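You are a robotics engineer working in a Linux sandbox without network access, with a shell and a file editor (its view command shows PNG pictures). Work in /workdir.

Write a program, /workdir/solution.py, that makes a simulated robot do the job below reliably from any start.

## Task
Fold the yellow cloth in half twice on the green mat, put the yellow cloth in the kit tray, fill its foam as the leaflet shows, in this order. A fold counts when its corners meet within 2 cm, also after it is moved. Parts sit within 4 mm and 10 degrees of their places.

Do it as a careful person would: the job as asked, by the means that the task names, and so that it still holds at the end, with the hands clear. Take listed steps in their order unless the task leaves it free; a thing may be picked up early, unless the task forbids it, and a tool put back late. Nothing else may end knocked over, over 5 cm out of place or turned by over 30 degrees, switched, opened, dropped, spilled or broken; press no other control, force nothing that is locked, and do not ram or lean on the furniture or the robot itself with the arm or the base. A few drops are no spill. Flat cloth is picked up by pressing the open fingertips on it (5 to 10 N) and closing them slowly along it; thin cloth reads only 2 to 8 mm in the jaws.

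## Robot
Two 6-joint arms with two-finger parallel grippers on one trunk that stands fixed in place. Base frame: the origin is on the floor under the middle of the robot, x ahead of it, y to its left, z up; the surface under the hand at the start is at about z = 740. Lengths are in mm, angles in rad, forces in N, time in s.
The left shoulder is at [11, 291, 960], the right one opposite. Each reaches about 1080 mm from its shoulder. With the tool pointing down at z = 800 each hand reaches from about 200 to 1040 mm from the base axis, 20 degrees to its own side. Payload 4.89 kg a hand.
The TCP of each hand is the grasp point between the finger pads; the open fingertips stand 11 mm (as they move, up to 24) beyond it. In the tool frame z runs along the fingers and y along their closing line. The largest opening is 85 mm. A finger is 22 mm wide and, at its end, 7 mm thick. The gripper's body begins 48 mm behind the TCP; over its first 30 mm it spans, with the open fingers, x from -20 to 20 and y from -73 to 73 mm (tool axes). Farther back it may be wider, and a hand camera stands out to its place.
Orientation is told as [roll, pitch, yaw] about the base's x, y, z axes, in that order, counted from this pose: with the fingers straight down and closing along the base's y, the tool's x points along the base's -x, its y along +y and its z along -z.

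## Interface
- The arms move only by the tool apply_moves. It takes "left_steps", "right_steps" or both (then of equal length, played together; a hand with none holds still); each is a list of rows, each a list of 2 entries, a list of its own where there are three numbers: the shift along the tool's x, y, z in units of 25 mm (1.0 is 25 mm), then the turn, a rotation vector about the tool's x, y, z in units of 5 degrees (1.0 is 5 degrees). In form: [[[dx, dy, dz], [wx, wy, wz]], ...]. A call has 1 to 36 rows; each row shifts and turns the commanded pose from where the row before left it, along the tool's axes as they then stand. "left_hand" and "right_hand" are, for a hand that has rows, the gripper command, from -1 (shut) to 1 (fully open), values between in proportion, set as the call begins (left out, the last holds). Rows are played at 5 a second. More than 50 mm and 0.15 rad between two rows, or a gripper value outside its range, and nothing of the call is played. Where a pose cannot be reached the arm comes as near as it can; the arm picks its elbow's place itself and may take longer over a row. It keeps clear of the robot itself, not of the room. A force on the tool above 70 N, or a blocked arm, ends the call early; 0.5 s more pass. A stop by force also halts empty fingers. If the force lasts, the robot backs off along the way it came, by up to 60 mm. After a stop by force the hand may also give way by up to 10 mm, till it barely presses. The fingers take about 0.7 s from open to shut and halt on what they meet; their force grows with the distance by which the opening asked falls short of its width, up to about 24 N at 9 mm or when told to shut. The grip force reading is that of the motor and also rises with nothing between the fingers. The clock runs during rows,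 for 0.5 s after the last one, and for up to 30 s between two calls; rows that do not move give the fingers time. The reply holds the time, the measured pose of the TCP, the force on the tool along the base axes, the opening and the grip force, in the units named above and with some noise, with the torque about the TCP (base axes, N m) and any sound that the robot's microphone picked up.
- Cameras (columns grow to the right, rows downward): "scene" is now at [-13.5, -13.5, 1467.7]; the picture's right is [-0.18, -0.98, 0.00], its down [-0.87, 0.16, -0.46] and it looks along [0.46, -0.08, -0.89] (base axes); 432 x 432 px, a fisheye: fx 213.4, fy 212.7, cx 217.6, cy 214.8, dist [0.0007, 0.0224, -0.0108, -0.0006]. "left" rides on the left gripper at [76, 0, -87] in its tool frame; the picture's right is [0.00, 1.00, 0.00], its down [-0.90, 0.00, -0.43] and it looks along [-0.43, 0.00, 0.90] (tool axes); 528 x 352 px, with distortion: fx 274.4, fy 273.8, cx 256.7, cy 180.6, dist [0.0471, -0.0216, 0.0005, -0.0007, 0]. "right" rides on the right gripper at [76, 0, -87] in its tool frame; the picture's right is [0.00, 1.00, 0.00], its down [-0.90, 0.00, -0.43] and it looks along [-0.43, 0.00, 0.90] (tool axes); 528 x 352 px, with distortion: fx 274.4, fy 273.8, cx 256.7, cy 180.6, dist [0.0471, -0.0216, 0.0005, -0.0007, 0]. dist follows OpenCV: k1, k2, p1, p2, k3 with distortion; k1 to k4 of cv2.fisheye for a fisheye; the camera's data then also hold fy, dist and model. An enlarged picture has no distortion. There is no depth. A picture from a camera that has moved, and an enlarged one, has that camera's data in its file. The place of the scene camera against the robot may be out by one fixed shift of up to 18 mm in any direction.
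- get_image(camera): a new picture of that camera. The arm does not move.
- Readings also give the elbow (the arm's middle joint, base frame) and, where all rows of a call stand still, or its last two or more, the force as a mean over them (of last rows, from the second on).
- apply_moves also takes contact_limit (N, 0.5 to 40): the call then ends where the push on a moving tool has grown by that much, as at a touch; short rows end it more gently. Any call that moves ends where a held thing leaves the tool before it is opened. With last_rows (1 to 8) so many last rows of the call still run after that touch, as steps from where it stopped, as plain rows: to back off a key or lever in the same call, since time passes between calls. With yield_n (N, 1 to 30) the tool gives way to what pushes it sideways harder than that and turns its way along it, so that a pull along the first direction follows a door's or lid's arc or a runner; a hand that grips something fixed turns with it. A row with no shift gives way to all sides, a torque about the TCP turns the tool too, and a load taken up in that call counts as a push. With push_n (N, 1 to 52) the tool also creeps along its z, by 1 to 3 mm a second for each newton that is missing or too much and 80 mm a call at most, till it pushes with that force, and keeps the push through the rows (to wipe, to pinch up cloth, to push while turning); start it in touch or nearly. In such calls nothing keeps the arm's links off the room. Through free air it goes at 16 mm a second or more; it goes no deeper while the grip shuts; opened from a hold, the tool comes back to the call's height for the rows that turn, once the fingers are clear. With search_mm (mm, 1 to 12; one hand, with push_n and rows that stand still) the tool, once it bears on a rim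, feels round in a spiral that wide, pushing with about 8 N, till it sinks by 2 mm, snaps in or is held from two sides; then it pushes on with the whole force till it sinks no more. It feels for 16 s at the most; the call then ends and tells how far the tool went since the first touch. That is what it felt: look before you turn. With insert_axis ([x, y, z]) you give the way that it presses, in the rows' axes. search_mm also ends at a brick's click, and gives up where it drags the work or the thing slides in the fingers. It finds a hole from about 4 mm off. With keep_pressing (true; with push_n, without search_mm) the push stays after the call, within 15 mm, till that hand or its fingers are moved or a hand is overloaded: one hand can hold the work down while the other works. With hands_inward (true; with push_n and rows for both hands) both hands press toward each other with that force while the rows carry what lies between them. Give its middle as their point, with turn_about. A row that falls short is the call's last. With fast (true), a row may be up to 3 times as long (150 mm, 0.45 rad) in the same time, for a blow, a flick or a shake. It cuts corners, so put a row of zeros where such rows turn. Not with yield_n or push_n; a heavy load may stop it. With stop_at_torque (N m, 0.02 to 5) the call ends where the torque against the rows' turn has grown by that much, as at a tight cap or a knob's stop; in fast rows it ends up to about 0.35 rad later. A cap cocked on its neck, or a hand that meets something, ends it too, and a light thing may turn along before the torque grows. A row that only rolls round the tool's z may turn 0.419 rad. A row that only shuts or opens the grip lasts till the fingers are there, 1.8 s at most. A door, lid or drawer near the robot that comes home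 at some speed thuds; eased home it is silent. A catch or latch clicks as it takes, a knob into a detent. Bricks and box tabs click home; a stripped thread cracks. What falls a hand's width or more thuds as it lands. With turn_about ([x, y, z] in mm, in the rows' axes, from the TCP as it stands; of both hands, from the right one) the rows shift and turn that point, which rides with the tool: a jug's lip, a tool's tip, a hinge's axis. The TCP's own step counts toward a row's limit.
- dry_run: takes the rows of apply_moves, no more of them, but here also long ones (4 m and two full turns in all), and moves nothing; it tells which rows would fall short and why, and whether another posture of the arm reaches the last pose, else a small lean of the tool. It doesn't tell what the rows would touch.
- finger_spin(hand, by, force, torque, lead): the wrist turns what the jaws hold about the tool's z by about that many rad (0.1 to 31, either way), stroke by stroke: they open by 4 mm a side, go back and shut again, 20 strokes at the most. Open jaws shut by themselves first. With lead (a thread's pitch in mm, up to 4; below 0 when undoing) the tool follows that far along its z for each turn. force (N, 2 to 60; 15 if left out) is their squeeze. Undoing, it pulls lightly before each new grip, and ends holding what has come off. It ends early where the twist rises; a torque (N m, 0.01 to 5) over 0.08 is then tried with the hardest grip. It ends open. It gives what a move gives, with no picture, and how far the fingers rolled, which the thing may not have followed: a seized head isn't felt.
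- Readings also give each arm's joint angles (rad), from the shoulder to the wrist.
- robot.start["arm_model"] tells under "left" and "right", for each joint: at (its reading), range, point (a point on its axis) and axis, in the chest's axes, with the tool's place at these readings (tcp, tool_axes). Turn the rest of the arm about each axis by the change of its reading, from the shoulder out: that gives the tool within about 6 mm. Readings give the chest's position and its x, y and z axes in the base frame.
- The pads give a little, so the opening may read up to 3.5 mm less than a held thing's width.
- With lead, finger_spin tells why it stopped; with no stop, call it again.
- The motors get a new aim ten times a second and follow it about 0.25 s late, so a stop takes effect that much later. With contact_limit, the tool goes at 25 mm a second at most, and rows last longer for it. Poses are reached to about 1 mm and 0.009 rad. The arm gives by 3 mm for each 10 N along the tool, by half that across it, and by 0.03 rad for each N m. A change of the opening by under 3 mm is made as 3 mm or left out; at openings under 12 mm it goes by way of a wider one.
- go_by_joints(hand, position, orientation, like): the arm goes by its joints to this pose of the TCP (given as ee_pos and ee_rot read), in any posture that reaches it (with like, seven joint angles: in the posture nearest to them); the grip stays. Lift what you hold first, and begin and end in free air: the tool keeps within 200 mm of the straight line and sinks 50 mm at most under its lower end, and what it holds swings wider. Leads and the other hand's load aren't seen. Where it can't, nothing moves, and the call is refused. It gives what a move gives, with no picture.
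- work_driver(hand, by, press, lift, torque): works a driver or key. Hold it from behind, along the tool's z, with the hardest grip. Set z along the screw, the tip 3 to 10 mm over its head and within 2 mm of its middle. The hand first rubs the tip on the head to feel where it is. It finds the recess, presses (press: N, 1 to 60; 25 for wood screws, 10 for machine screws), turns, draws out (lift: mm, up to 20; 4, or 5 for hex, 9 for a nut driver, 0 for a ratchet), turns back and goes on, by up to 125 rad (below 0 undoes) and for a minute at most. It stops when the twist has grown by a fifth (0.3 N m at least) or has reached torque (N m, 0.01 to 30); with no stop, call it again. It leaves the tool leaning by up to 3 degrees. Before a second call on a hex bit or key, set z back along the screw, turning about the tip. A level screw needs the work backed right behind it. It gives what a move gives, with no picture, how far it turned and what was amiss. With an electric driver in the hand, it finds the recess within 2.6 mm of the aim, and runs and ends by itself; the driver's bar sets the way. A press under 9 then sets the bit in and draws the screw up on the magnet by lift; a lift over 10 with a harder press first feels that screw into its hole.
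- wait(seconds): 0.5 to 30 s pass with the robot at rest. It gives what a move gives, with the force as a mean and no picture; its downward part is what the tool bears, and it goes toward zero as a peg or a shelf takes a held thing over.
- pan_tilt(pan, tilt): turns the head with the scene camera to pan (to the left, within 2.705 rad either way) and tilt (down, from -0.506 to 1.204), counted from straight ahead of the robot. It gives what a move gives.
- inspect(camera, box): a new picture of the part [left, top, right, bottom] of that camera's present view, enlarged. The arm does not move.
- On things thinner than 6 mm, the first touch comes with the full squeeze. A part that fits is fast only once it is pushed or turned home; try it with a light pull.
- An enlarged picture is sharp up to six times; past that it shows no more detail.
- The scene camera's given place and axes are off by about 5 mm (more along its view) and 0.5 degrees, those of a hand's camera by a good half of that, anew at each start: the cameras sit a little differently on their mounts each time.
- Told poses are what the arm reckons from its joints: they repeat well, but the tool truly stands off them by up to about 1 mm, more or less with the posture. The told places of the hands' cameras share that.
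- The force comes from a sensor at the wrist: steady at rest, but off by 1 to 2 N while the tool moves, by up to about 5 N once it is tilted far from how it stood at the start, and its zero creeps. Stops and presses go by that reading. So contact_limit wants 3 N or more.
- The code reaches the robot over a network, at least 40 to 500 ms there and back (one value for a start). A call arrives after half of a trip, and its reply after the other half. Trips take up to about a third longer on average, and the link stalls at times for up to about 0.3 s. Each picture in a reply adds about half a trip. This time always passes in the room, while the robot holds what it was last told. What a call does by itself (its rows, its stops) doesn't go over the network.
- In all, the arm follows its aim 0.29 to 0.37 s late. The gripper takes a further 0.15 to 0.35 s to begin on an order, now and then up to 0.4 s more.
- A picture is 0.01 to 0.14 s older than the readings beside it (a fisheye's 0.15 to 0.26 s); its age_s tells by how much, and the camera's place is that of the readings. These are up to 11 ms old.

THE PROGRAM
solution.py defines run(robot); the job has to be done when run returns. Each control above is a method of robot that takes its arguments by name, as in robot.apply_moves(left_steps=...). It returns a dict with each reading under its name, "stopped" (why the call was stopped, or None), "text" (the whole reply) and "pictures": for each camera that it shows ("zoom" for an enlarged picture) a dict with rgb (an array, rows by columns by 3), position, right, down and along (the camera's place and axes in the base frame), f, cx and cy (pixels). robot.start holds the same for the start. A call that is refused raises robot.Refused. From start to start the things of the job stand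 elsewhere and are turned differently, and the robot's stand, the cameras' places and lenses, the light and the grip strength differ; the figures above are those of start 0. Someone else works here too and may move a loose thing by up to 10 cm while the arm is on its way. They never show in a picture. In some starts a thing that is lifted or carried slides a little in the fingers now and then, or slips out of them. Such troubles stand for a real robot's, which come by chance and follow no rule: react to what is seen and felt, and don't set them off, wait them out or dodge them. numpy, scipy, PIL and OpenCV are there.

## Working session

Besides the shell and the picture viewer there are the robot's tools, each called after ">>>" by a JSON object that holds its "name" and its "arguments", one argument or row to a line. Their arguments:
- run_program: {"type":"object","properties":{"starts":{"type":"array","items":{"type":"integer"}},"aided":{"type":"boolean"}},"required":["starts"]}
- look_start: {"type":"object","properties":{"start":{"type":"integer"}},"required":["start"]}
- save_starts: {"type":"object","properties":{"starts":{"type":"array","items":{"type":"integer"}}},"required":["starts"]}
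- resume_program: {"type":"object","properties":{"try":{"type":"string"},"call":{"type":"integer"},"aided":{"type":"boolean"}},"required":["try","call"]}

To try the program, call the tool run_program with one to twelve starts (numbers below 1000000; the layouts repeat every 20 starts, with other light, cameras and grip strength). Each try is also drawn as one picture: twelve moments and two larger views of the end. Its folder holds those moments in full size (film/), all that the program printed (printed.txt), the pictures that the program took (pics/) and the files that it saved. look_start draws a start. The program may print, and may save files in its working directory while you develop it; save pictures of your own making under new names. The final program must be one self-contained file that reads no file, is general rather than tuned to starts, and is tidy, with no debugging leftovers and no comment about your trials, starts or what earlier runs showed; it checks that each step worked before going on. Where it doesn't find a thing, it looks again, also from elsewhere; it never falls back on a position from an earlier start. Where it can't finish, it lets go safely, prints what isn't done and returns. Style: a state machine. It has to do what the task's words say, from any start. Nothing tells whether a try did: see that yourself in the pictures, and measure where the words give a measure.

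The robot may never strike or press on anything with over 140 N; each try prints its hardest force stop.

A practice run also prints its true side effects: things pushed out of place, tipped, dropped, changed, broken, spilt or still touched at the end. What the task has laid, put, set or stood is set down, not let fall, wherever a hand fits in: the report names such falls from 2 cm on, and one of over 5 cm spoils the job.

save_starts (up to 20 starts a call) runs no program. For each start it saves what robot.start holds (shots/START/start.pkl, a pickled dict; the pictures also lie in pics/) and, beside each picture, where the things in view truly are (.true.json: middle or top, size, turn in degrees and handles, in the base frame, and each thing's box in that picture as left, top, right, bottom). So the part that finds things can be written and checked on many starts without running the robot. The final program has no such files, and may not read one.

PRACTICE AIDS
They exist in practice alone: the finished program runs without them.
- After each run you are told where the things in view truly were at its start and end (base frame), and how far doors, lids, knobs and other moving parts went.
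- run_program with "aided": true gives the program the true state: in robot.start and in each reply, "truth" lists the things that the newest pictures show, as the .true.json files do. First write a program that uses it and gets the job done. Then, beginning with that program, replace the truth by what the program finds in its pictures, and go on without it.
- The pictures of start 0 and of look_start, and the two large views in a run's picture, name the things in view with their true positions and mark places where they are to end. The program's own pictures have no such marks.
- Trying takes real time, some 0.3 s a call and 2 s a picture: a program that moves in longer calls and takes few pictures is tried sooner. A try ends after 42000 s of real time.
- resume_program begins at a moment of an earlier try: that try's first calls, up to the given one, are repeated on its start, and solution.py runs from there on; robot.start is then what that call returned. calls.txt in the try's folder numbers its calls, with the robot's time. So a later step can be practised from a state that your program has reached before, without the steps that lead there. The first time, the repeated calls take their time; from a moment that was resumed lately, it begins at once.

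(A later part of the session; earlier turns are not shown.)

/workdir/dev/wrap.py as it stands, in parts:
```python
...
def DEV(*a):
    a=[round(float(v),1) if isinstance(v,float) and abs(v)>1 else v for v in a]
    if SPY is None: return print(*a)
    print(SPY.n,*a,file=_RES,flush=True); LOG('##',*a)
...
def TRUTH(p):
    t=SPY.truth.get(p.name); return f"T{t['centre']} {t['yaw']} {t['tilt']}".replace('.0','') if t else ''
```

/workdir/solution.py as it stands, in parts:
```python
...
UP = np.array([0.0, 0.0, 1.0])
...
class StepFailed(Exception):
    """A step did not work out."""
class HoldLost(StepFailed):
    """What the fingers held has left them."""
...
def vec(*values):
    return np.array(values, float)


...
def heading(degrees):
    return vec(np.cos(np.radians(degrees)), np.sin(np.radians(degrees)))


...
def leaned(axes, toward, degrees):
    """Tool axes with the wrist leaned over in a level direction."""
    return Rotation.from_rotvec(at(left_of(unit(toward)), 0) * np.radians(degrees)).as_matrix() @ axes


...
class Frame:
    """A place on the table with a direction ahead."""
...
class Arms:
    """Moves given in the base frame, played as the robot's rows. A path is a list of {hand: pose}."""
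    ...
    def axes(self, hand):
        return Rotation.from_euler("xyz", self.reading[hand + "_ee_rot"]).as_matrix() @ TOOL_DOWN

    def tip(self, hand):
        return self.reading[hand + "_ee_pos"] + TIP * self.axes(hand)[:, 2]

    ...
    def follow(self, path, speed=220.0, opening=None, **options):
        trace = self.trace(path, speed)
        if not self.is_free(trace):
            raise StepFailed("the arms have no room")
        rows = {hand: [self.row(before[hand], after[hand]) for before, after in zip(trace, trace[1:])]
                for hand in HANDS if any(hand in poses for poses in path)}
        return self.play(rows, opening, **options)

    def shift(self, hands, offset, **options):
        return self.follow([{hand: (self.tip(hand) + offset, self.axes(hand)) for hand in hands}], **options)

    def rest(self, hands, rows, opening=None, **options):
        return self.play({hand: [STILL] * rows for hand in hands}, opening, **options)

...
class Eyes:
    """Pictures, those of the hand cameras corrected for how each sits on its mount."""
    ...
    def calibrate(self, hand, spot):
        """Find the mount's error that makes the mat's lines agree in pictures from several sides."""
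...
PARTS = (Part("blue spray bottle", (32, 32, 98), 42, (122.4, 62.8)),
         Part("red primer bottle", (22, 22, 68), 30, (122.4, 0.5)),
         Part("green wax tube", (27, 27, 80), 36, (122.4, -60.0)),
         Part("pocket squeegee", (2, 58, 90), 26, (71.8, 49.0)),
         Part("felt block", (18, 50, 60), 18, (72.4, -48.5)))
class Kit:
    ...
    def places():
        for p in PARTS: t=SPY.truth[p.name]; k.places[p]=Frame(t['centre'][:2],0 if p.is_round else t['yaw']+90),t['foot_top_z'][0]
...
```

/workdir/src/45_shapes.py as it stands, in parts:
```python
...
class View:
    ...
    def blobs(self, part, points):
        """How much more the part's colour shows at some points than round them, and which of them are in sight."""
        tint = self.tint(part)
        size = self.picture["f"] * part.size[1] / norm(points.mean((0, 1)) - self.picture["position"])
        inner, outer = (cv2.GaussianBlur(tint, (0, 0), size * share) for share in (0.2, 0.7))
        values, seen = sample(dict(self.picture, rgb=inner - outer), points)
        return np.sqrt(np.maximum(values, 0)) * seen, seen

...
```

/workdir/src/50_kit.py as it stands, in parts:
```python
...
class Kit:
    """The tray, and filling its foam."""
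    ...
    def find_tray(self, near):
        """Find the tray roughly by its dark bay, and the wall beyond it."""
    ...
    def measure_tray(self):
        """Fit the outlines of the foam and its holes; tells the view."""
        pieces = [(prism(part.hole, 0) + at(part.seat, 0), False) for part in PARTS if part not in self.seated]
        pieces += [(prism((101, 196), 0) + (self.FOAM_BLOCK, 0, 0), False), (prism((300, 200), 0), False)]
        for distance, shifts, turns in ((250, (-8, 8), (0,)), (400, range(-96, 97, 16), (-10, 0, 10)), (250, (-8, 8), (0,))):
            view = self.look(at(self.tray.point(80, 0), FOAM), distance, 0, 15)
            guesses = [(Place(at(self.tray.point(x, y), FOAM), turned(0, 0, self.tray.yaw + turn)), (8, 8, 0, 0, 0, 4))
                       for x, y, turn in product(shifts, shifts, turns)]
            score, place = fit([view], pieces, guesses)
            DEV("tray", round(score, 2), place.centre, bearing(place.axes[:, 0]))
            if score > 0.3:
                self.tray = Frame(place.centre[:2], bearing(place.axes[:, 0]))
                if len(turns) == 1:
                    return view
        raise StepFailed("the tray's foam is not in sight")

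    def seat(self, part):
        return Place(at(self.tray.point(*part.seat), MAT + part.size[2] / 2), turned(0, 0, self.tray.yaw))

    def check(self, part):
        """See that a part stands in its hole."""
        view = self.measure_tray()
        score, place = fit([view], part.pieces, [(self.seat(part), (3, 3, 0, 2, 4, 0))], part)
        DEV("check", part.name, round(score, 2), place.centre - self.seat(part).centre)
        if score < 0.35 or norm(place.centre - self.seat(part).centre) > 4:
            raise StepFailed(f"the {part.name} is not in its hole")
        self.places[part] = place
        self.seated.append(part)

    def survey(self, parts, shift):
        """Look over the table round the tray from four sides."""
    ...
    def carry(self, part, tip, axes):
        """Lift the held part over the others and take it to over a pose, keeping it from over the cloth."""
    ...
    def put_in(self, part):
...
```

```bash
cd /workdir && python3 - <<'E'
p='/workdir/src/50_kit.py'; s=open(p).read()
a=s.index('        view = self.measure_tray()\n'); b=s.index('        self.seated.append')
s=s[:a]+'''        view, seat = self.measure_tray(), self.seat(part)
        shoulder = seat.centre + seat.axes @ vec(-part.size[0] / 2, 0, 0.22 * part.size[2] if part.is_round else part.size[2] / 2 - 8)
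        DEV("check", part.name, view.blobs(part, shoulder[None, None])[0].item(), TRUTH(part))
        if view.blobs(part, shoulder[None, None])[0] < 0.22:
            raise StepFailed(f"the {part.name} is not in its hole")
        self.places[part] = seat
'''+s[b:]
s=s.replace("distance, 0, 15)","distance, 0, 25)")
open(p,'w').write(s)
E
cat > dev/p2.py <<'E'
def run(robot):
    a=Arms(robot); e=Eyes(robot,a); k=Kit(a,e); s=int(_os.getcwd().split('start')[-1])
    m=e.survey(mat_green,40000); e.calibrate('right',m+vec(-100,-150))
    k.find_tray(Frame(m,0)); k.measure_tray()
    drops={PARTS[s%5],PARTS[(s//5+s+2)%5]}; carry=k.carry
    def dropping(part,tip,axes):
        if part in drops:
            drops.remove(part); a.shift(['right'],(60+s%3*25)*UP); a.shift(['right'],vec(25 if s%2 else -25,-12*(s%3),0))
            with suppress(HoldLost): a.follow([{'right':(a.tip('right')+vec(30,0,0),leaned(a.axes('right'),heading(s*50),22))}])
            a.rest(['right'],5,70); raise HoldLost('dropped')
        carry(part,tip,axes)
    k.carry=dropping
    for p in PARTS:
        for _ in range(4):
            try: k.put_in(p); break
            except StepFailed as x: DEV('FAIL',x)
E
cat src/*.py dev/p2.py dev/wrap.py > solution.py
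cat > dev/parts.sh <<'E'
#!/bin/bash
n=${1:-$(ls runs | tail -1 | cut -d_ -f1)}; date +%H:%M
for d in $(ls -d runs/${n}_* | sort -V); do echo "== ${d#runs/} $(grep -c ' check ' $d/res.txt) checks: $(grep ' check ' $d/res.txt | grep -o ' 0\.[0-9][0-9]\?' | tr -d '\n')"; awk '/FAIL/{f=1} f&&!/ tray /{print} / check /{f=0} / down /&&!/down 0 0/&&!f{print}' $d/res.txt | grep -v " check " | sed -e 's/^[0-9]* //; s/array//g; s/\.\([] ,]\)/\1/g; s/ spray bottle\| primer bottle\| wax tube\|pocket \| block//; s/[(),]//g' | cut -c1-100 | tr -s ' ' | tr '\n' ';'; echo; tail -3 $d/printed.txt; done
E
chmod +x dev/parts.sh
```

```text
(no output)
```

>>> {"name": "run_program", "arguments": {
  "starts": [23,25,27,29,34,36,37,38],
  "aided": true
}}

```text
start 23: the program ran to its end; ended at 502 s after 257 calls; force stops 0; side effects: none; picture: runs/101_start23/film.png
truly, at the start (base frame, mm): yellow cloth middle [759.0, 264.0, 759.0], its own corners [[720.0, 332.0, 761.0], [681.0, 265.0, 745.0], [849.0, 172.0, 746.0], [891.0, 317.0, 745.0]], 32% lying open; green mat top [725.0, 180.0, 744.0], turned 90.0 degrees; kit tray top [630.0, -190.0, 744.0], turned -90.0 degrees; blue spray bottle middle [647.0, -430.0, 789.0], turned -131.0 degrees; red primer bottle middle [664.0, -379.0, 774.0], turned -6.0 degrees; green wax tube middle [808.0, -373.0, 780.0], turned 58.0 degrees; pocket squeegee middle [559.0, -345.0, 789.0], turned -90.0 degrees; felt block middle [470.0, -422.0, 770.0], turned -134.0 degrees; kit tray middle [680.0, -190.0, 755.0], turned -90.0 degrees
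truly, at the end (base frame, mm): yellow cloth middle [759.0, 264.0, 759.0], its own corners [[720.0, 332.0, 761.0], [681.0, 265.0, 745.0], [849.0, 172.0, 746.0], [891.0, 317.0, 745.0]], 32% lying open; green mat top [725.0, 180.0, 744.0], turned 90.0 degrees; kit tray top [630.0, -190.0, 744.0], turned -90.0 degrees; blue spray bottle middle [608.0, -451.0, 756.0], turned 178.0 degrees; green wax tube middle [803.0, -251.0, 784.0], turned 89.0 degrees; pocket squeegee middle [557.0, -535.0, 741.0], turned -23.0 degrees; felt block middle [467.0, -424.0, 770.0], turned -122.0 degrees; kit tray middle [680.0, -190.0, 755.0], turned -90.0 degrees; wax tin middle [480.0, 735.0, 748.0], turned -100.0 degrees; brush middle [580.0, 745.0, 749.0], turned -96.0 degrees

start 25: the program ran to its end; ended at 465 s after 220 calls; force stops 0; side effects: none; picture: runs/101_start25/film.png
truly, at the start (base frame, mm): yellow cloth middle [641.0, 194.0, 760.0], its own corners [[595.0, 226.0, 758.0], [568.0, 159.0, 745.0], [759.0, 144.0, 745.0], [742.0, 298.0, 747.0]], 32% lying open; green mat top [675.0, 180.0, 744.0], turned 90.0 degrees; kit tray top [580.0, -190.0, 744.0], turned -90.0 degrees; blue spray bottle middle [681.0, -410.0, 789.0], turned -118.0 degrees; red primer bottle middle [617.0, -355.0, 774.0], turned 105.0 degrees; green wax tube middle [765.0, -371.0, 780.0], turned 141.0 degrees; pocket squeegee middle [509.0, -345.0, 789.0], turned -90.0 degrees; felt block middle [577.0, -460.0, 770.0], turned -22.0 degrees; kit tray middle [630.0, -190.0, 755.0], turned -90.0 degrees
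truly, at the end (base frame, mm): yellow cloth middle [641.0, 194.0, 760.0], its own corners [[595.0, 226.0, 758.0], [568.0, 159.0, 745.0], [759.0, 144.0, 745.0], [742.0, 298.0, 747.0]], 32% lying open; green mat top [675.0, 180.0, 744.0], turned 90.0 degrees; kit tray top [580.0, -190.0, 744.0], turned -90.0 degrees; blue spray bottle middle [752.0, -128.0, 793.0], turned -156.0 degrees; green wax tube middle [751.0, -251.0, 784.0], turned -9.0 degrees; pocket squeegee middle [705.0, -140.0, 789.0], turned -90.0 degrees; felt block middle [586.0, -463.0, 770.0], turned -25.0 degrees; kit tray middle [630.0, -190.0, 755.0], turned -90.0 degrees; cleaning kit leaflet middle [919.0, -301.0, 873.0], turned -91.0 degrees; brush middle [530.0, 745.0, 749.0], turned -96.0 degrees; wax tin middle [430.0, 735.0, 748.0], turned -100.0 degrees

start 27: the program ran to its end; ended at 409 s after 210 calls; force stops 0; side effects: none; picture: runs/101_start27/film.png
truly, at the start (base frame, mm): yellow cloth middle [765.0, 146.0, 757.0], its own corners [[730.0, 194.0, 753.0], [685.0, 139.0, 745.0], [878.0, 97.0, 745.0], [870.0, 256.0, 746.0]], 40% lying open; green mat top [775.0, 130.0, 744.0], turned 90.0 degrees; kit tray top [680.0, -240.0, 744.0], turned -90.0 degrees; blue spray bottle middle [670.0, -499.0, 789.0], turned -94.0 degrees; red primer bottle middle [824.0, -427.0, 774.0], turned 78.0 degrees; green wax tube middle [504.0, -442.0, 780.0], turned 160.0 degrees; pocket squeegee middle [609.0, -395.0, 789.0], turned -90.0 degrees; felt block middle [756.0, -433.0, 770.0], turned 24.0 degrees; kit tray middle [730.0, -240.0, 755.0], turned -90.0 degrees
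truly, at the end (base frame, mm): yellow cloth middle [765.0, 146.0, 757.0], its own corners [[730.0, 194.0, 753.0], [685.0, 139.0, 745.0], [878.0, 97.0, 745.0], [870.0, 256.0, 746.0]], 40% lying open; green mat top [775.0, 130.0, 744.0], turned 90.0 degrees; kit tray top [679.0, -240.0, 744.0], turned -90.0 degrees; blue spray bottle middle [665.0, -502.0, 789.0], turned -91.0 degrees; red primer bottle middle [850.0, -240.0, 778.0], turned 78.0 degrees; green wax tube middle [850.0, -300.0, 784.0], turned 129.0 degrees; pocket squeegee middle [804.0, -192.0, 789.0], turned -90.0 degrees; felt block middle [801.0, -289.0, 774.0], turned 91.0 degrees; kit tray middle [729.0, -240.0, 755.0], turned -90.0 degrees; cleaning kit leaflet middle [1034.0, -335.0, 873.0], turned -90.0 degrees; wax tin middle [530.0, 685.0, 748.0], turned -100.0 degrees; red pack middle [435.0, 695.0, 748.0], turned -87.0 degrees; brush middle [630.0, 695.0, 749.0], turned -96.0 degrees

start 29: the program ran to its end; ended at 391 s after 188 calls; force stops 0; side effects: none; picture: runs/101_start29/film.png
truly, at the start (base frame, mm): yellow cloth middle [674.0, 272.0, 758.0], its own corners [[657.0, 314.0, 748.0], [590.0, 285.0, 745.0], [753.0, 163.0, 745.0], [802.0, 311.0, 745.0]], 33% lying open; green mat top [675.0, 180.0, 744.0], turned 90.0 degrees; kit tray top [580.0, -190.0, 744.0], turned -90.0 degrees; blue spray bottle middle [605.0, -357.0, 789.0], turned -51.0 degrees; red primer bottle middle [350.0, -285.0, 774.0], turned 3.0 degrees; green wax tube middle [674.0, -349.0, 780.0], turned 54.0 degrees; pocket squeegee middle [509.0, -345.0, 789.0], turned -90.0 degrees; felt block middle [664.0, -451.0, 770.0], turned -61.0 degrees; kit tray middle [630.0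, -190.0, 755.0], turned -90.0 degrees; cleaning kit leaflet middle [898.0, -355.0, 873.0], turned -91.0 degrees
truly, at the end (base frame, mm): yellow cloth middle [674.0, 272.0, 758.0], its own corners [[657.0, 314.0, 748.0], [590.0, 285.0, 745.0], [753.0, 163.0, 745.0], [802.0, 311.0, 745.0]], 33% lying open; green mat top [675.0, 180.0, 744.0], turned 90.0 degrees; kit tray top [579.0, -190.0, 744.0], turned -90.0 degrees; blue spray bottle middle [751.0, -128.0, 793.0], turned -50.0 degrees; red primer bottle middle [331.0, -296.0, 751.0], turned 80.0 degrees; green wax tube middle [752.0, -250.0, 784.0], turned 54.0 degrees; pocket squeegee middle [705.0, -141.0, 789.0], turned -90.0 degrees; felt block middle [702.0, -239.0, 774.0], turned -91.0 degrees; kit tray middle [629.0, -190.0, 755.0], turned -90.0 degrees; cleaning kit leaflet middle [898.0, -355.0, 873.0], turned -91.0 degrees; brush middle [530.0, 745.0, 749.0], turned -96.0 degrees; wax tin middle [430.0, 735.0, 748.0], turned -100.0 degrees

start 34: the program crashed; ended at 213 s after 111 calls; force stops 0; side effects: none; picture: runs/101_start34/film.png
truly, at the start (base frame, mm): yellow cloth middle [714.0, 109.0, 760.0], its own corners [[697.0, 148.0, 745.0], [634.0, 105.0, 745.0], [799.0, 46.0, 745.0], [840.0, 180.0, 751.0]], 30% lying open; green mat top [675.0, 80.0, 744.0], turned 90.0 degrees; kit tray top [580.0, -290.0, 744.0], turned -90.0 degrees; blue spray bottle middle [605.0, -432.0, 789.0], turned -65.0 degrees; red primer bottle middle [592.0, -530.0, 774.0], turned -5.0 degrees; green wax tube middle [385.0, -352.0, 780.0], turned -111.0 degrees; pocket squeegee middle [509.0, -445.0, 789.0], turned -90.0 degrees; felt block middle [701.0, -470.0, 770.0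], turned -167.0 degrees; kit tray middle [630.0, -290.0, 755.0], turned -90.0 degrees
truly, at the end (base frame, mm): yellow cloth middle [714.0, 109.0, 760.0], its own corners [[697.0, 148.0, 745.0], [634.0, 105.0, 745.0], [799.0, 46.0, 745.0], [840.0, 180.0, 751.0]], 30% lying open; green mat top [675.0, 80.0, 744.0], turned 90.0 degrees; kit tray top [580.0, -290.0, 744.0], turned -90.0 degrees; green wax tube middle [372.0, -280.0, 753.0], turned 166.0 degrees; pocket squeegee middle [509.0, -445.0, 789.0], turned -90.0 degrees; felt block middle [701.0, -470.0, 770.0], turned -167.0 degrees; kit tray middle [630.0, -290.0, 755.0], turned -90.0 degrees; brush middle [530.0, 645.0, 749.0], turned -96.0 degrees; wax tin middle [430.0, 635.0, 748.0], turned -100.0 degrees; red pack middle [335.0, 645.0, 748.0], turned -87.0 degrees
Traceback (most recent call last):
  File "solution.py", line 1235, in run
    try: _run(SPY)
         ~~~~^^^^^
  File "solution.py", line 1176, in run
    try: k.put_in(p); break
         ~~~~~~~~^^^
  File "solution.py", line 1148, in put_in
    self.carry(part, goal, put.axes)
    ~~~~~~~~~~^^^^^^^^^^^^^^^^^^^^^^
  File "solution.py", line 1172, in dropping
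    carry(part,tip,axes)
    ~~~~~^^^^^^^^^^^^^^^
  File "solution.py", line 1117, in carry
    self.arms.follow([{hand: pose} for pose in ((at(start, height), held), *((at(point, height), axes) for point in (*corners, tip)),
    ~~~~~~~~~~~~~~~~^^^^^^^^^^^^^^^^^^^^^^^^^^^^^^^^^^^^^^^^^^^^^^^^^^^^^^^^^^^^^^^^^^^^^^^^^^^^^^^^^^^^^^^^^^^^^^^^^^^^^^^^^^^^^^^^^
  File "solution.py", line 281, in follow
    return self.play(rows, opening, **options)
           ~~~~~~~~~^^^^^^^^^^^^^^^^^^^^^^^^^^
  File "solution.py", line 257, in play
    self.reading = self.robot.apply_moves(**steps, **grips, **options)
                   ~~~~~~~~~~~~~~~~~~~~~~^^^^^^^^^^^^^^^^^^^^^^^^^^^^^
  File "solution.py", line 1205, in call
    r=getattr(s._r,name)(**kw); s.n+=1; s._t(r); s.time=r.get('time',s.time)
Refused: row 5 steps farther than a row can; nothing moved

start 36: the program crashed; ended at 213 s after 107 calls; force stops 0; side effects: none; picture: runs/101_start36/film.png
truly, at the start (base frame, mm): yellow cloth middle [672.0, 248.0, 761.0], its own corners [[585.0, 332.0, 750.0], [595.0, 262.0, 745.0], [746.0, 146.0, 746.0], [799.0, 307.0, 746.0]], 31% lying open; green mat top [725.0, 180.0, 744.0], turned 90.0 degrees; kit tray top [630.0, -190.0, 744.0], turned -90.0 degrees; blue spray bottle middle [810.0, -337.0, 789.0], turned 128.0 degrees; red primer bottle middle [773.0, -403.0, 774.0], turned 47.0 degrees; green wax tube middle [622.0, -375.0, 780.0], turned -115.0 degrees; pocket squeegee middle [559.0, -345.0, 789.0], turned -90.0 degrees; felt block middle [704.0, -355.0, 770.0], turned -51.0 degrees; kit tray middle [680.0, -190.0, 755.0], turned -90.0 degrees
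truly, at the end (base frame, mm): yellow cloth middle [672.0, 248.0, 761.0], its own corners [[585.0, 332.0, 750.0], [595.0, 262.0, 745.0], [746.0, 146.0, 746.0], [799.0, 307.0, 746.0]], 31% lying open; green mat top [725.0, 180.0, 744.0], turned 90.0 degrees; kit tray top [630.0, -190.0, 744.0], turned -90.0 degrees; blue spray bottle middle [802.0, -127.0, 793.0], turned 131.0 degrees; red primer bottle middle [723.0, -378.0, 751.0], turned 16.0 degrees; green wax tube middle [622.0, -375.0, 780.0], turned -115.0 degrees; pocket squeegee middle [559.0, -345.0, 789.0], turned -90.0 degrees; felt block middle [674.0, -380.0, 749.0], turned -51.0 degrees; kit tray middle [680.0, -190.0, 755.0], turned -90.0 degrees; cleaning kit leaflet middle [984.0, -285.0, 873.0], turned -90.0 degrees; wax tin middle [480.0, 735.0, 748.0], turned -100.0 degrees; brush middle [580.0, 745.0, 749.0], turned -96.0 degrees
Traceback (most recent call last):
  File "solution.py", line 1235, in run
    try: _run(SPY)
         ~~~~^^^^^
  File "solution.py", line 1176, in run
    try: k.put_in(p); break
         ~~~~~~~~^^^
  File "solution.py", line 1148, in put_in
    self.carry(part, goal, put.axes)
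    ~~~~~~~~~~^^^^^^^^^^^^^^^^^^^^^^
  File "solution.py", line 1172, in dropping
    carry(part,tip,axes)
    ~~~~~^^^^^^^^^^^^^^^
  File "solution.py", line 1117, in carry
    self.arms.follow([{hand: pose} for pose in ((at(start, height), held), *((at(point, height), axes) for point in (*corners, tip)),
    ~~~~~~~~~~~~~~~~^^^^^^^^^^^^^^^^^^^^^^^^^^^^^^^^^^^^^^^^^^^^^^^^^^^^^^^^^^^^^^^^^^^^^^^^^^^^^^^^^^^^^^^^^^^^^^^^^^^^^^^^^^^^^^^^^
  File "solution.py", line 281, in follow
    return self.play(rows, opening, **options)
           ~~~~~~~~~^^^^^^^^^^^^^^^^^^^^^^^^^^
  File "solution.py", line 257, in play
    self.reading = self.robot.apply_moves(**steps, **grips, **options)
                   ~~~~~~~~~~~~~~~~~~~~~~^^^^^^^^^^^^^^^^^^^^^^^^^^^^^
  File "solution.py", line 1205, in call
    r=getattr(s._r,name)(**kw); s.n+=1; s._t(r); s.time=r.get('time',s.time)
Refused: row 8 steps farther than a row can; nothing moved

start 37: the program ran to its end; ended at 450 s after 222 calls; force stops 0; side effects: none; picture: runs/101_start37/film.png
truly, at the start (base frame, mm): yellow cloth middle [732.0, 137.0, 756.0], its own corners [[721.0, 175.0, 745.0], [654.0, 143.0, 745.0], [838.0, 77.0, 745.0], [859.0, 221.0, 745.0]], 36% lying open; green mat top [675.0, 130.0, 744.0], turned 90.0 degrees; kit tray top [580.0, -240.0, 744.0], turned -90.0 degrees; blue spray bottle middle [757.0, -463.0, 789.0], turned 79.0 degrees; red primer bottle middle [721.0, -408.0, 774.0], turned -75.0 degrees; green wax tube middle [643.0, -397.0, 780.0], turned 21.0 degrees; pocket squeegee middle [509.0, -395.0, 789.0], turned -90.0 degrees; felt block middle [614.0, -513.0, 770.0], turned -19.0 degrees; kit tray middle [630.0, -240.0, 755.0], turned -90.0 degrees
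truly, at the end (base frame, mm): yellow cloth middle [732.0, 137.0, 756.0], its own corners [[721.0, 175.0, 745.0], [654.0, 143.0, 745.0], [838.0, 77.0, 745.0], [859.0, 221.0, 745.0]], 36% lying open; green mat top [675.0, 130.0, 744.0], turned 90.0 degrees; kit tray top [581.0, -240.0, 744.0], turned -90.0 degrees; blue spray bottle middle [752.0, -177.0, 793.0], turned 96.0 degrees; red primer bottle middle [754.0, -239.0, 778.0], turned -20.0 degrees; green wax tube middle [666.0, -470.0, 753.0], turned -28.0 degrees; pocket squeegee middle [706.0, -191.0, 789.0], turned -90.0 degrees; felt block middle [607.0, -513.0, 770.0], turned -14.0 degrees; kit tray middle [631.0, -240.0, 755.0], turned -90.0 degrees; cleaning kit leaflet middle [926.0, -372.0, 873.0], turned -90.0 degrees; brush middle [530.0, 695.0, 749.0], turned -96.0 degrees; wax tin middle [430.0, 685.0, 748.0], turned -100.0 degrees; red pack middle [335.0, 695.0, 748.0], turned -87.0 degrees

start 38: the program ran to its end; ended at 431 s after 210 calls; force stops 0; side effects: none; picture: runs/101_start38/film.png
truly, at the start (base frame, mm): yellow cloth middle [769.0, 206.0, 760.0], its own corners [[748.0, 249.0, 751.0], [694.0, 212.0, 745.0], [862.0, 117.0, 746.0], [885.0, 272.0, 745.0]], 29% lying open; green mat top [725.0, 130.0, 744.0], turned 90.0 degrees; kit tray top [630.0, -240.0, 744.0], turned -90.0 degrees; blue spray bottle middle [773.0, -467.0, 789.0], turned -32.0 degrees; red primer bottle middle [655.0, -404.0, 774.0], turned -2.0 degrees; green wax tube middle [609.0, -531.0, 780.0], turned -107.0 degrees; pocket squeegee middle [559.0, -395.0, 789.0], turned -90.0 degrees; felt block middle [771.0, -387.0, 770.0], turned 23.0 degrees; kit tray middle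 [680.0, -240.0, 755.0], turned -90.0 degrees; cleaning kit leaflet middle [974.0, -383.0, 873.0], turned -89.0 degrees
truly, at the end (base frame, mm): yellow cloth middle [769.0, 206.0, 760.0], its own corners [[748.0, 249.0, 751.0], [694.0, 212.0, 745.0], [862.0, 117.0, 746.0], [885.0, 272.0, 745.0]], 29% lying open; green mat top [725.0, 130.0, 744.0], turned 90.0 degrees; kit tray top [628.0, -240.0, 744.0], turned -90.0 degrees; blue spray bottle middle [802.0, -179.0, 793.0], turned -17.0 degrees; red primer bottle middle [800.0, -240.0, 778.0], turned 57.0 degrees; green wax tube middle [800.0, -302.0, 784.0], turned -153.0 degrees; pocket squeegee middle [547.0, -524.0, 741.0], turned -139.0 degrees; felt block middle [749.0, -290.0, 774.0], turned 90.0 degrees; kit tray middle [678.0, -240.0, 755.0], turned -90.0 degrees; cleaning kit leaflet middle [974.0, -383.0, 873.0], turned -89.0 degrees; wax tin middle [480.0, 685.0, 748.0], turned -100.0 degrees; brush middle [580.0, 695.0, 749.0], turned -96.0 degrees; red pack middle [385.0, 695.0, 748.0], turned -87.0 degrees
```

```bash
cd /workdir && dev/parts.sh
```

```text
21:05
== 101_start23 2 checks:  0.59 0.54
FAIL the arms have no room;find blue 0.58 [ 647.1 -428.6 789 ] [0.0 0.0 1.0] T[647 -430 789] -124 0;plan 29 [[45 7 7] [-0 10 -0]] 32;took 30.8 [ 0.7 0.5 -0 ] [-0.3 0.8 0.2] T[647 -430 789] -124 0;FAIL the arms have no room;find blue 0.58 [ 646.7 -428.3 789 ] [0.0 0.0 1.0] T[647 -430 789] -127 0;plan 29 [[45 7 7] [-0 10 -0]] 32;took 30.8 [-0.1 -0.1 -0.2] [-0.2 0.7 -0.1] T[646 -429 789] -127 0;FAIL the arms have no room;find blue 0.57 [ 646.6 -427.9 789 ] [0.0 0.0 1.0] T[647 -429 789] -125 0;plan 29 [[45 7 7] [-0 10 -0]] 32;took 30.4 [0.5 0.6 0.7] [0.2 0.5 0.5] T[646 -429 789] -125 0;FAIL the arms have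 no room;find red 0.52 [ 663.7 -377.4 774 ] [0.0 0.0 1.0] T[664 -379 774] -6 0;plan 13 [[45 -0 -0] [-0 -0 -0]] 22;took 21.6 [ 0.3 -0.6 -0.2] [0.1 0 0.5] T[664 -379 774] -6 0;down 0 0 [-0.3 -0.2 -0.3];FAIL dropped;find squeegee 0.43 [ 603.5 -439.8 789 ] [-0.0 -0.01 1.0] T[606 -486 741] 0 90;plan 203 [[89 0 10] [-0 10 -0]] 58;FAIL something is in the way to the squeegee;find squeegee 1.1 [ 605.8 -484.4 740.7] [0.0 1.0 0.04] T[606 -486 741] 0 90;plan 319 [[91 3 48] [ -0 -40 0]] 58;took 30.8 [1.6 1.3 6.3] [1.8 2.7 4.6] T[577 -541 741] -26 90;FAIL the squeegee is not in the fingers;find squeegee 0.91 [ 576.2 -539.1 743.1] [0.44 0.9 0.07] T[577 -541 741] -26 90;plan 232 [[65 15 27] [ -0 -55 0]] 58;took 0.0 [1.1 0.1 2.3] [1 1.5 4 ] T[553 -533 741] -23 90;FAIL the squeegee is not in the fingers;find felt 0.54 [ 470.1 -420.9 770 ] [0.0 0.0 1.0] T[470 -422 770] -134 0;plan 22 [[-44 -4 3] [-0 -5 0]] 50;took 49.9 [-0.2 0.2 0.1] [ 0 -0.4 0.1] T[470 -421 770] -134 0;FAIL the arms have no room;find felt 0.53 [ 469 -421.5 770 ] [0.0 0.0 1.0] T[469 -422 770] -131 0;plan 22 [[-41 -4 3] [-0 -5 0]] 50;took 49.9 [-0.3 0.3 0.2] [-0.5 0.2 3 ] T[469 -422 770] -131 0;FAIL the arms have no room;find felt 0.54 [ 468.5 -422.8 768.2] [-0.01 0.01 1.0] T[469 -423 770] -129 0;plan 15 [[-39 -0 1] [-0 -0 -0]] 50;took 49.9 [-0.1 0.5 -0 ] [-0.1 -0.2 0.2] T[469 -423 770] -129 0;FAIL the arms have no room;find felt 0.54 [ 468.3 -422.2 770 ] [0.0 0.0 1.0] T[469 -423 770] -126 0;plan 22 [[-35 -4 3] [-0 -5 0]] 50;took 50.4 [-0.2 -0.4 0.4] [-0.1 -0.4 0.1] T[468 -423 770] -126 0;FAIL the arms have no room;
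== 101_start25 4 checks:  0.49 0.58 0.54 0.79
FAIL the arms have no room;find blue 0.54 [ 681.5 -409.6 788.1] [-0.0 -0.0 1.0] T[681 -410 789] -126 0;plan 17 [[30 4 2] [-0 5 -0]] 32;took 30.5 [ 1.5 -0.4 0.6] [-1.1 1.1 3.6] T[682 -411 789] -126 0;down 0 0 [ 0.1 0.1 -1 ];FAIL dropped;find green 0.67 [ 728.4 -377.1 753.8] [-0.99 0.08 0.08] T[728 -377 753] 85 90;plan 159 [[ -4 -40 4] [-150 -39 -23]] 27;took 26.8 [ 0.8 -0.3 -0.2] [-1.3 -0.5 1.7] T[728 -377 753] 85 90;down 0 0 [ 0.5 -0.3 0.2];down 2.5 0 [ 2.3 0.2 25.2];down -2.5 0 [-1.6 0.3 25.4];down 0 2 [-0.2 2 25.4];down 0 -2 [ 0.1 -1.9 25.4];down 5 0 [ 5.5 0.4 -0.7];FAIL the arms have no room;find felt 0.51 [ 580 -460.8 768.3] [-0.01 0.01 1.0] T[580 -461 770] -24 0;plan 56 [[-114 6 14] [ 0 -15 -0]] 50;took 50.0 [ 0.9 -0.1 -0.7] [-0.8 0.6 0.7] T[581 -461 770] -24 0;FAIL the arms have no room;find felt 0.46 [ 583.8 -463.2 770 ] [0.0 0.0 1.0] T[584 -463 770] -24 0;plan 56 [[-114 6 14] [ 0 -15 -0]] 50;took 50.0 [ 0.4 0.3 -0.4] [-0.3 0.4 1.1] T[584 -463 770] -24 0;FAIL the arms have no room;find felt 0.49 [ 584.4 -463.3 770 ] [0.0 0.0 1.0] T[584 -463 770] -24 0;plan 56 [[-114 6 14] [ 0 -15 -0]] 50;took 50.0 [0.3 0.3 0.1] [-0.9 -0.1 0.6] T[584 -463 770] -24 0;FAIL the arms have no room;
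== 101_start27 4 checks:  0.61 0.54 0.71 0.59
FAIL the arms have no room;find blue 0.54 [ 670.2 -498.5 789 ] [0.0 0.0 1.0] T[670 -499 789] -88 0;plan 29 [[-45 -7 7] [ 0 -10 -0]] 32;took 30.4 [-0.6 0.3 0.6] [-0.9 0.9 0.3] T[670 -499 789] -88 0;FAIL the arms have no room;find blue 0.53 [ 670.5 -498.5 789 ] [0.0 0.0 1.0] T[671 -499 789] -91 0;plan 29 [[-45 -7 7] [ 0 -10 -0]] 32;took 30.4 [-0.2 -0.2 0.2] [-0.9 0 0.7] T[670 -499 789] -91 0;FAIL the arms have no room;find blue 0.57 [ 666 -502.1 789 ] [0.0 0.0 1.0] T[666 -502 789] -89 0;plan 29 [[-45 -7 7] [ 0 -10 -0]] 32;took 30.4 [ 0.2 -0.5 0.2] [-0.2 0.2 0.2] T[666 -503 789] -89 0;FAIL the arms have no room;find red 0.48 [ 823.6 -426.4 774.2] [-0.01 0.01 1.0] T[824 -427 774] 78 0;plan 5 [[ 0 -0 1] [ 0 -0 -0]] 22;took 21.6 [ 0.3 -0.8 -0.2] [-0.8 -0.1 1 ] T[824 -427 774] 78 1;down 0 0 [-0.3 -0.7 0.4];FAIL the arms have no room;find green 0.48 [ 527.5 -460 780 ] [0.0 0.0 1.0] T[527 -460 780] 159 0;plan 6 [[ 0 -0 -0] [-30 -0 -0]] 27;took 26.9 [ 0.5 -0.3 0.4] [-0.2 0.3 0.4] T[527 -460 780] 159 0;down 0 0 [-0.4 0.3 -0.2];down 2.5 0 [ 0.3 -2.4 -0.7];FAIL the arms have no room;find felt 0.52 [ 780.5 -432.2 770 ] [0.0 0.0 1.0] T[781 -433 770] 22 0;plan 32 [[-68 -0 -0] [ 0 -0 -0]] 50;took 50.0 [ 0.1 -0.1 0.9] [-0.7 0.4 2.8] T[781 -433 770] 22 0;down 0 0 [-0.4 -0.3 -0 ];
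== 101_start29 4 checks:  0.49 0.52 0.80 0.59
FAIL dropped;find red 0.7 [ 330.9 -296.3 751.6] [-0.98 0.18 0.02] T[331 -296 751] 80 90;plan 136 [[-11 -43 8] [-120 -22 -39]] 22;FAIL a pose is out of reach;find red 0.68 [ 330.9 -296.4 751.2] [-0.98 0.18 -0.0] T[331 -296 751] 80 90;plan 139 [[-10 -45 8] [-120 -22 -39]] 22;FAIL a pose is out of reach;find red 0.68 [ 330.9 -296.3 751.2] [-0.98 0.18 -0.01] T[331 -296 751] 80 90;plan 139 [[-10 -45 8] [-120 -22 -39]] 22;FAIL a pose is out of reach;find green 0.56 [ 674.3 -349 779.5] [-0.01 0.02 1.0] T[674 -349 780] 54 0;plan 7 [[-0 -1 1] [ 0 -0 -0]] 27;took 26.7 [-0.4 -0.3 -0.2] [-0.2 -0.1 0.4] T[674 -349 780] 54 0;down 0 0 [ 0.8 -0.5 -0.3];down 2.5 0 [2.5 0.2 0.5];FAIL the arms have no room;find felt 0.66 [ 695 -430.2 746.8] [0.93 0.35 -0.06] T[695 -430 749] -69 90;plan 202 [[21 37 12] [ 0 -55 -0]] 50;took 50.5 [-0.3 0.1 0.6] [-1.9 1.5 -0.2] T[695 -430 749] -69 90;down 0 0 [ 0.5 -0.2 0.5];
== 101_start34 2 checks:  0.49 0.58
FAIL dropped;find green 0.63 [ 401.6 -284.9 753.3] [0.26 0.97 -0.0] T[402 -284 753] 165 90;plan 138 [[75 12 44] [ 0 -45 -0]] 27;took 26.5 [-0.1 -0.2 0 ] [-0.2 1 2 ] T[402 -284 753] 165 90;
Refused: row 5 steps farther than a row can; nothing moved
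== 101_start36 1 checks:  0.51
FAIL dropped;find blue 0.55 [ 801.9 -334.7 789 ] [0.0 0.0 1.0] T[801 -335 789] 130 0;plan 6 [[-0 -0 -0] [ 0 -0 -0]] 32;took 30.8 [-0 -0.1 -0.2] [-0.7 0.1 1 ] T[801 -335 789] 130 0;down 0 0 [ 0.1 -0.2 0.1];FAIL the arms have no room;find red 0.62 [ 739.3 -364.4 751.3] [-0.24 0.97 -0.01] T[739 -364 751] 13 90;plan 263 [[104 -13 54] [ 15 -34 -9]] 22;took 21.7 [-0.3 -0.5 -0.3] [-4.1 -0.9 0.2] T[739 -365 751] 14 90;
Refused: row 8 steps farther than a row can; nothing moved
== 101_start37 3 checks:  0.51 0.51 0.80
FAIL dropped;find red 0.6 [ 712.8 -441.9 751.7] [-0.81 0.58 0.03] T[713 -441 751] 54 90;plan 247 [[-36 -27 20] [-120 -27 -48]] 22;took 21.6 [0.5 0.4 0.4] [-0.3 1.2 1.4] T[713 -441 751] 54 90;down 0 0 [0.7 0.3 0.5];FAIL dropped;find green 0.66 [ 666.7 -469.9 753.5] [-0.48 -0.88 0.02] T[666 -470 753] -28 90;FAIL the hand cannot get at the green;find green 0.71 [ 666.2 -469.7 753.8] [-0.47 -0.88 0.03] T[666 -470 753] -28 90;FAIL the hand cannot get at the green;find green 0.71 [ 666.3 -469.7 753.8] [-0.47 -0.88 0.02] T[666 -470 753] -28 90;FAIL the hand cannot get at the green;find squeegee 0.8 [ 509.7 -395.3 789 ] [-0.07 -0.0 1.0] T[509 -395 789] -90 2;plan 20 [[-0 -4 -0] [ 0 -0 -0]] 58;took 58.0 [-0.1 -0.7 0.2] [-0.4 0.2 0.6] T[509 -396 789] -90 2;down 0 0 [ 0.5 0.2 25.8];down 2.5 0 [ 2.6 0.1 -0.2];FAIL the arms have no room;find felt 0.51 [ 610.1 -514.7 770 ] [0.0 0.0 1.0] T[611 -514 770] -20 0;plan 46 [[70 3 9] [ 0 10 0]] 50;took 50.0 [-0.1 -0.5 0.1] [-0.4 0.3 0 ] T[611 -514 770] -20 0;FAIL the arms have no room;find felt 0.57 [ 606 -514.1 770 ] [0.0 0.0 1.0] T[607 -514 770] -16 0;plan 46 [[74 3 10] [ 0 10 0]] 50;took 50.0 [ 0.5 -0.1 0.6] [ 0.4 0.4 -0.4] T[607 -514 770] -16 0;FAIL the arms have no room;find felt 0.52 [ 607 -514 770] [0.0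 0.0 1.0] T[608 -514 770] -16 0;plan 46 [[74 3 10] [ 0 10 0]] 50;took 50.0 [-0.2 -0.2 -0.2] [0.4 0.8 0.3] T[608 -514 770] -16 0;FAIL the arms have no room;
== 101_start38 4 checks:  0.47 0.58 0.53 0.58
FAIL the arms have no room;find green 0.66 [ 668.9 -460.7 753.5] [0.64 0.77 0.1] T[669 -460 753] -41 90;plan 128 [[50 25 30] [ -0 -45 0]] 27;took 26.9 [-0 -0.4 0.4] [ 0.7 0.3 -1.3] T[669 -460 753] -41 90;down 0 0 [ 0.7 0 24.2];down 2.5 0 [ 2.2 0 23.3];down -2.5 0 [-1.8 0.3 24.1];down 0 2 [-0.5 1.3 23.5];down 0 -2 [-0 -1.5 23.2];down 5 0 [ 5.1 -0.5 21.3];down -5 0 [-4.3 0.4 23.7];down 7.5 0 [ 7.5 -0.7 20.6];FAIL dropped;find squeegee 0.93 [ 592.1 -494.1 740.3] [-0.31 0.95 0.02] T[592 -493 741] -162 90;plan 166 [[109 -10 37] [ -0 -50 0]] 58;FAIL stopped in row 1 right hand: the held thing left the tool; the commanded pose is now the measur;find squeegee 1.1 [ 570.2 -507 740.5] [-0.47 0.88 0.02] T[570 -507 741] -152 90;plan 163 [[119 -18 35] [ -0 -50 0]] 58;took 57.9 [0.2 0.7 2.6] [1.2 1.4 3.1] T[571 -507 741] -152 90;FAIL the arms have no room;find squeegee 1.1 [ 569.5 -505.3 740.3] [-0.52 0.85 0.02] T[569 -505 741] -149 90;plan 166 [[122 -19 34] [ -0 -50 0]] 58;FAIL stopped in row 1 right hand: the held thing left the tool; the commanded pose is now the measur;find felt 0.64 [ 770.9 -387 768.6] [-0.02 0.02 1.0] T[771 -387 770] 23 0;plan 17 [[-67 -1 1] [-0 -0 -0]] 50;took 49.9 [-0.5 -0.5 0.5] [-0.5 0.2 -0.5] T[770 -387 770] 23 0;down 0 0 [ 0.5 -0.8 -0.9];
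```

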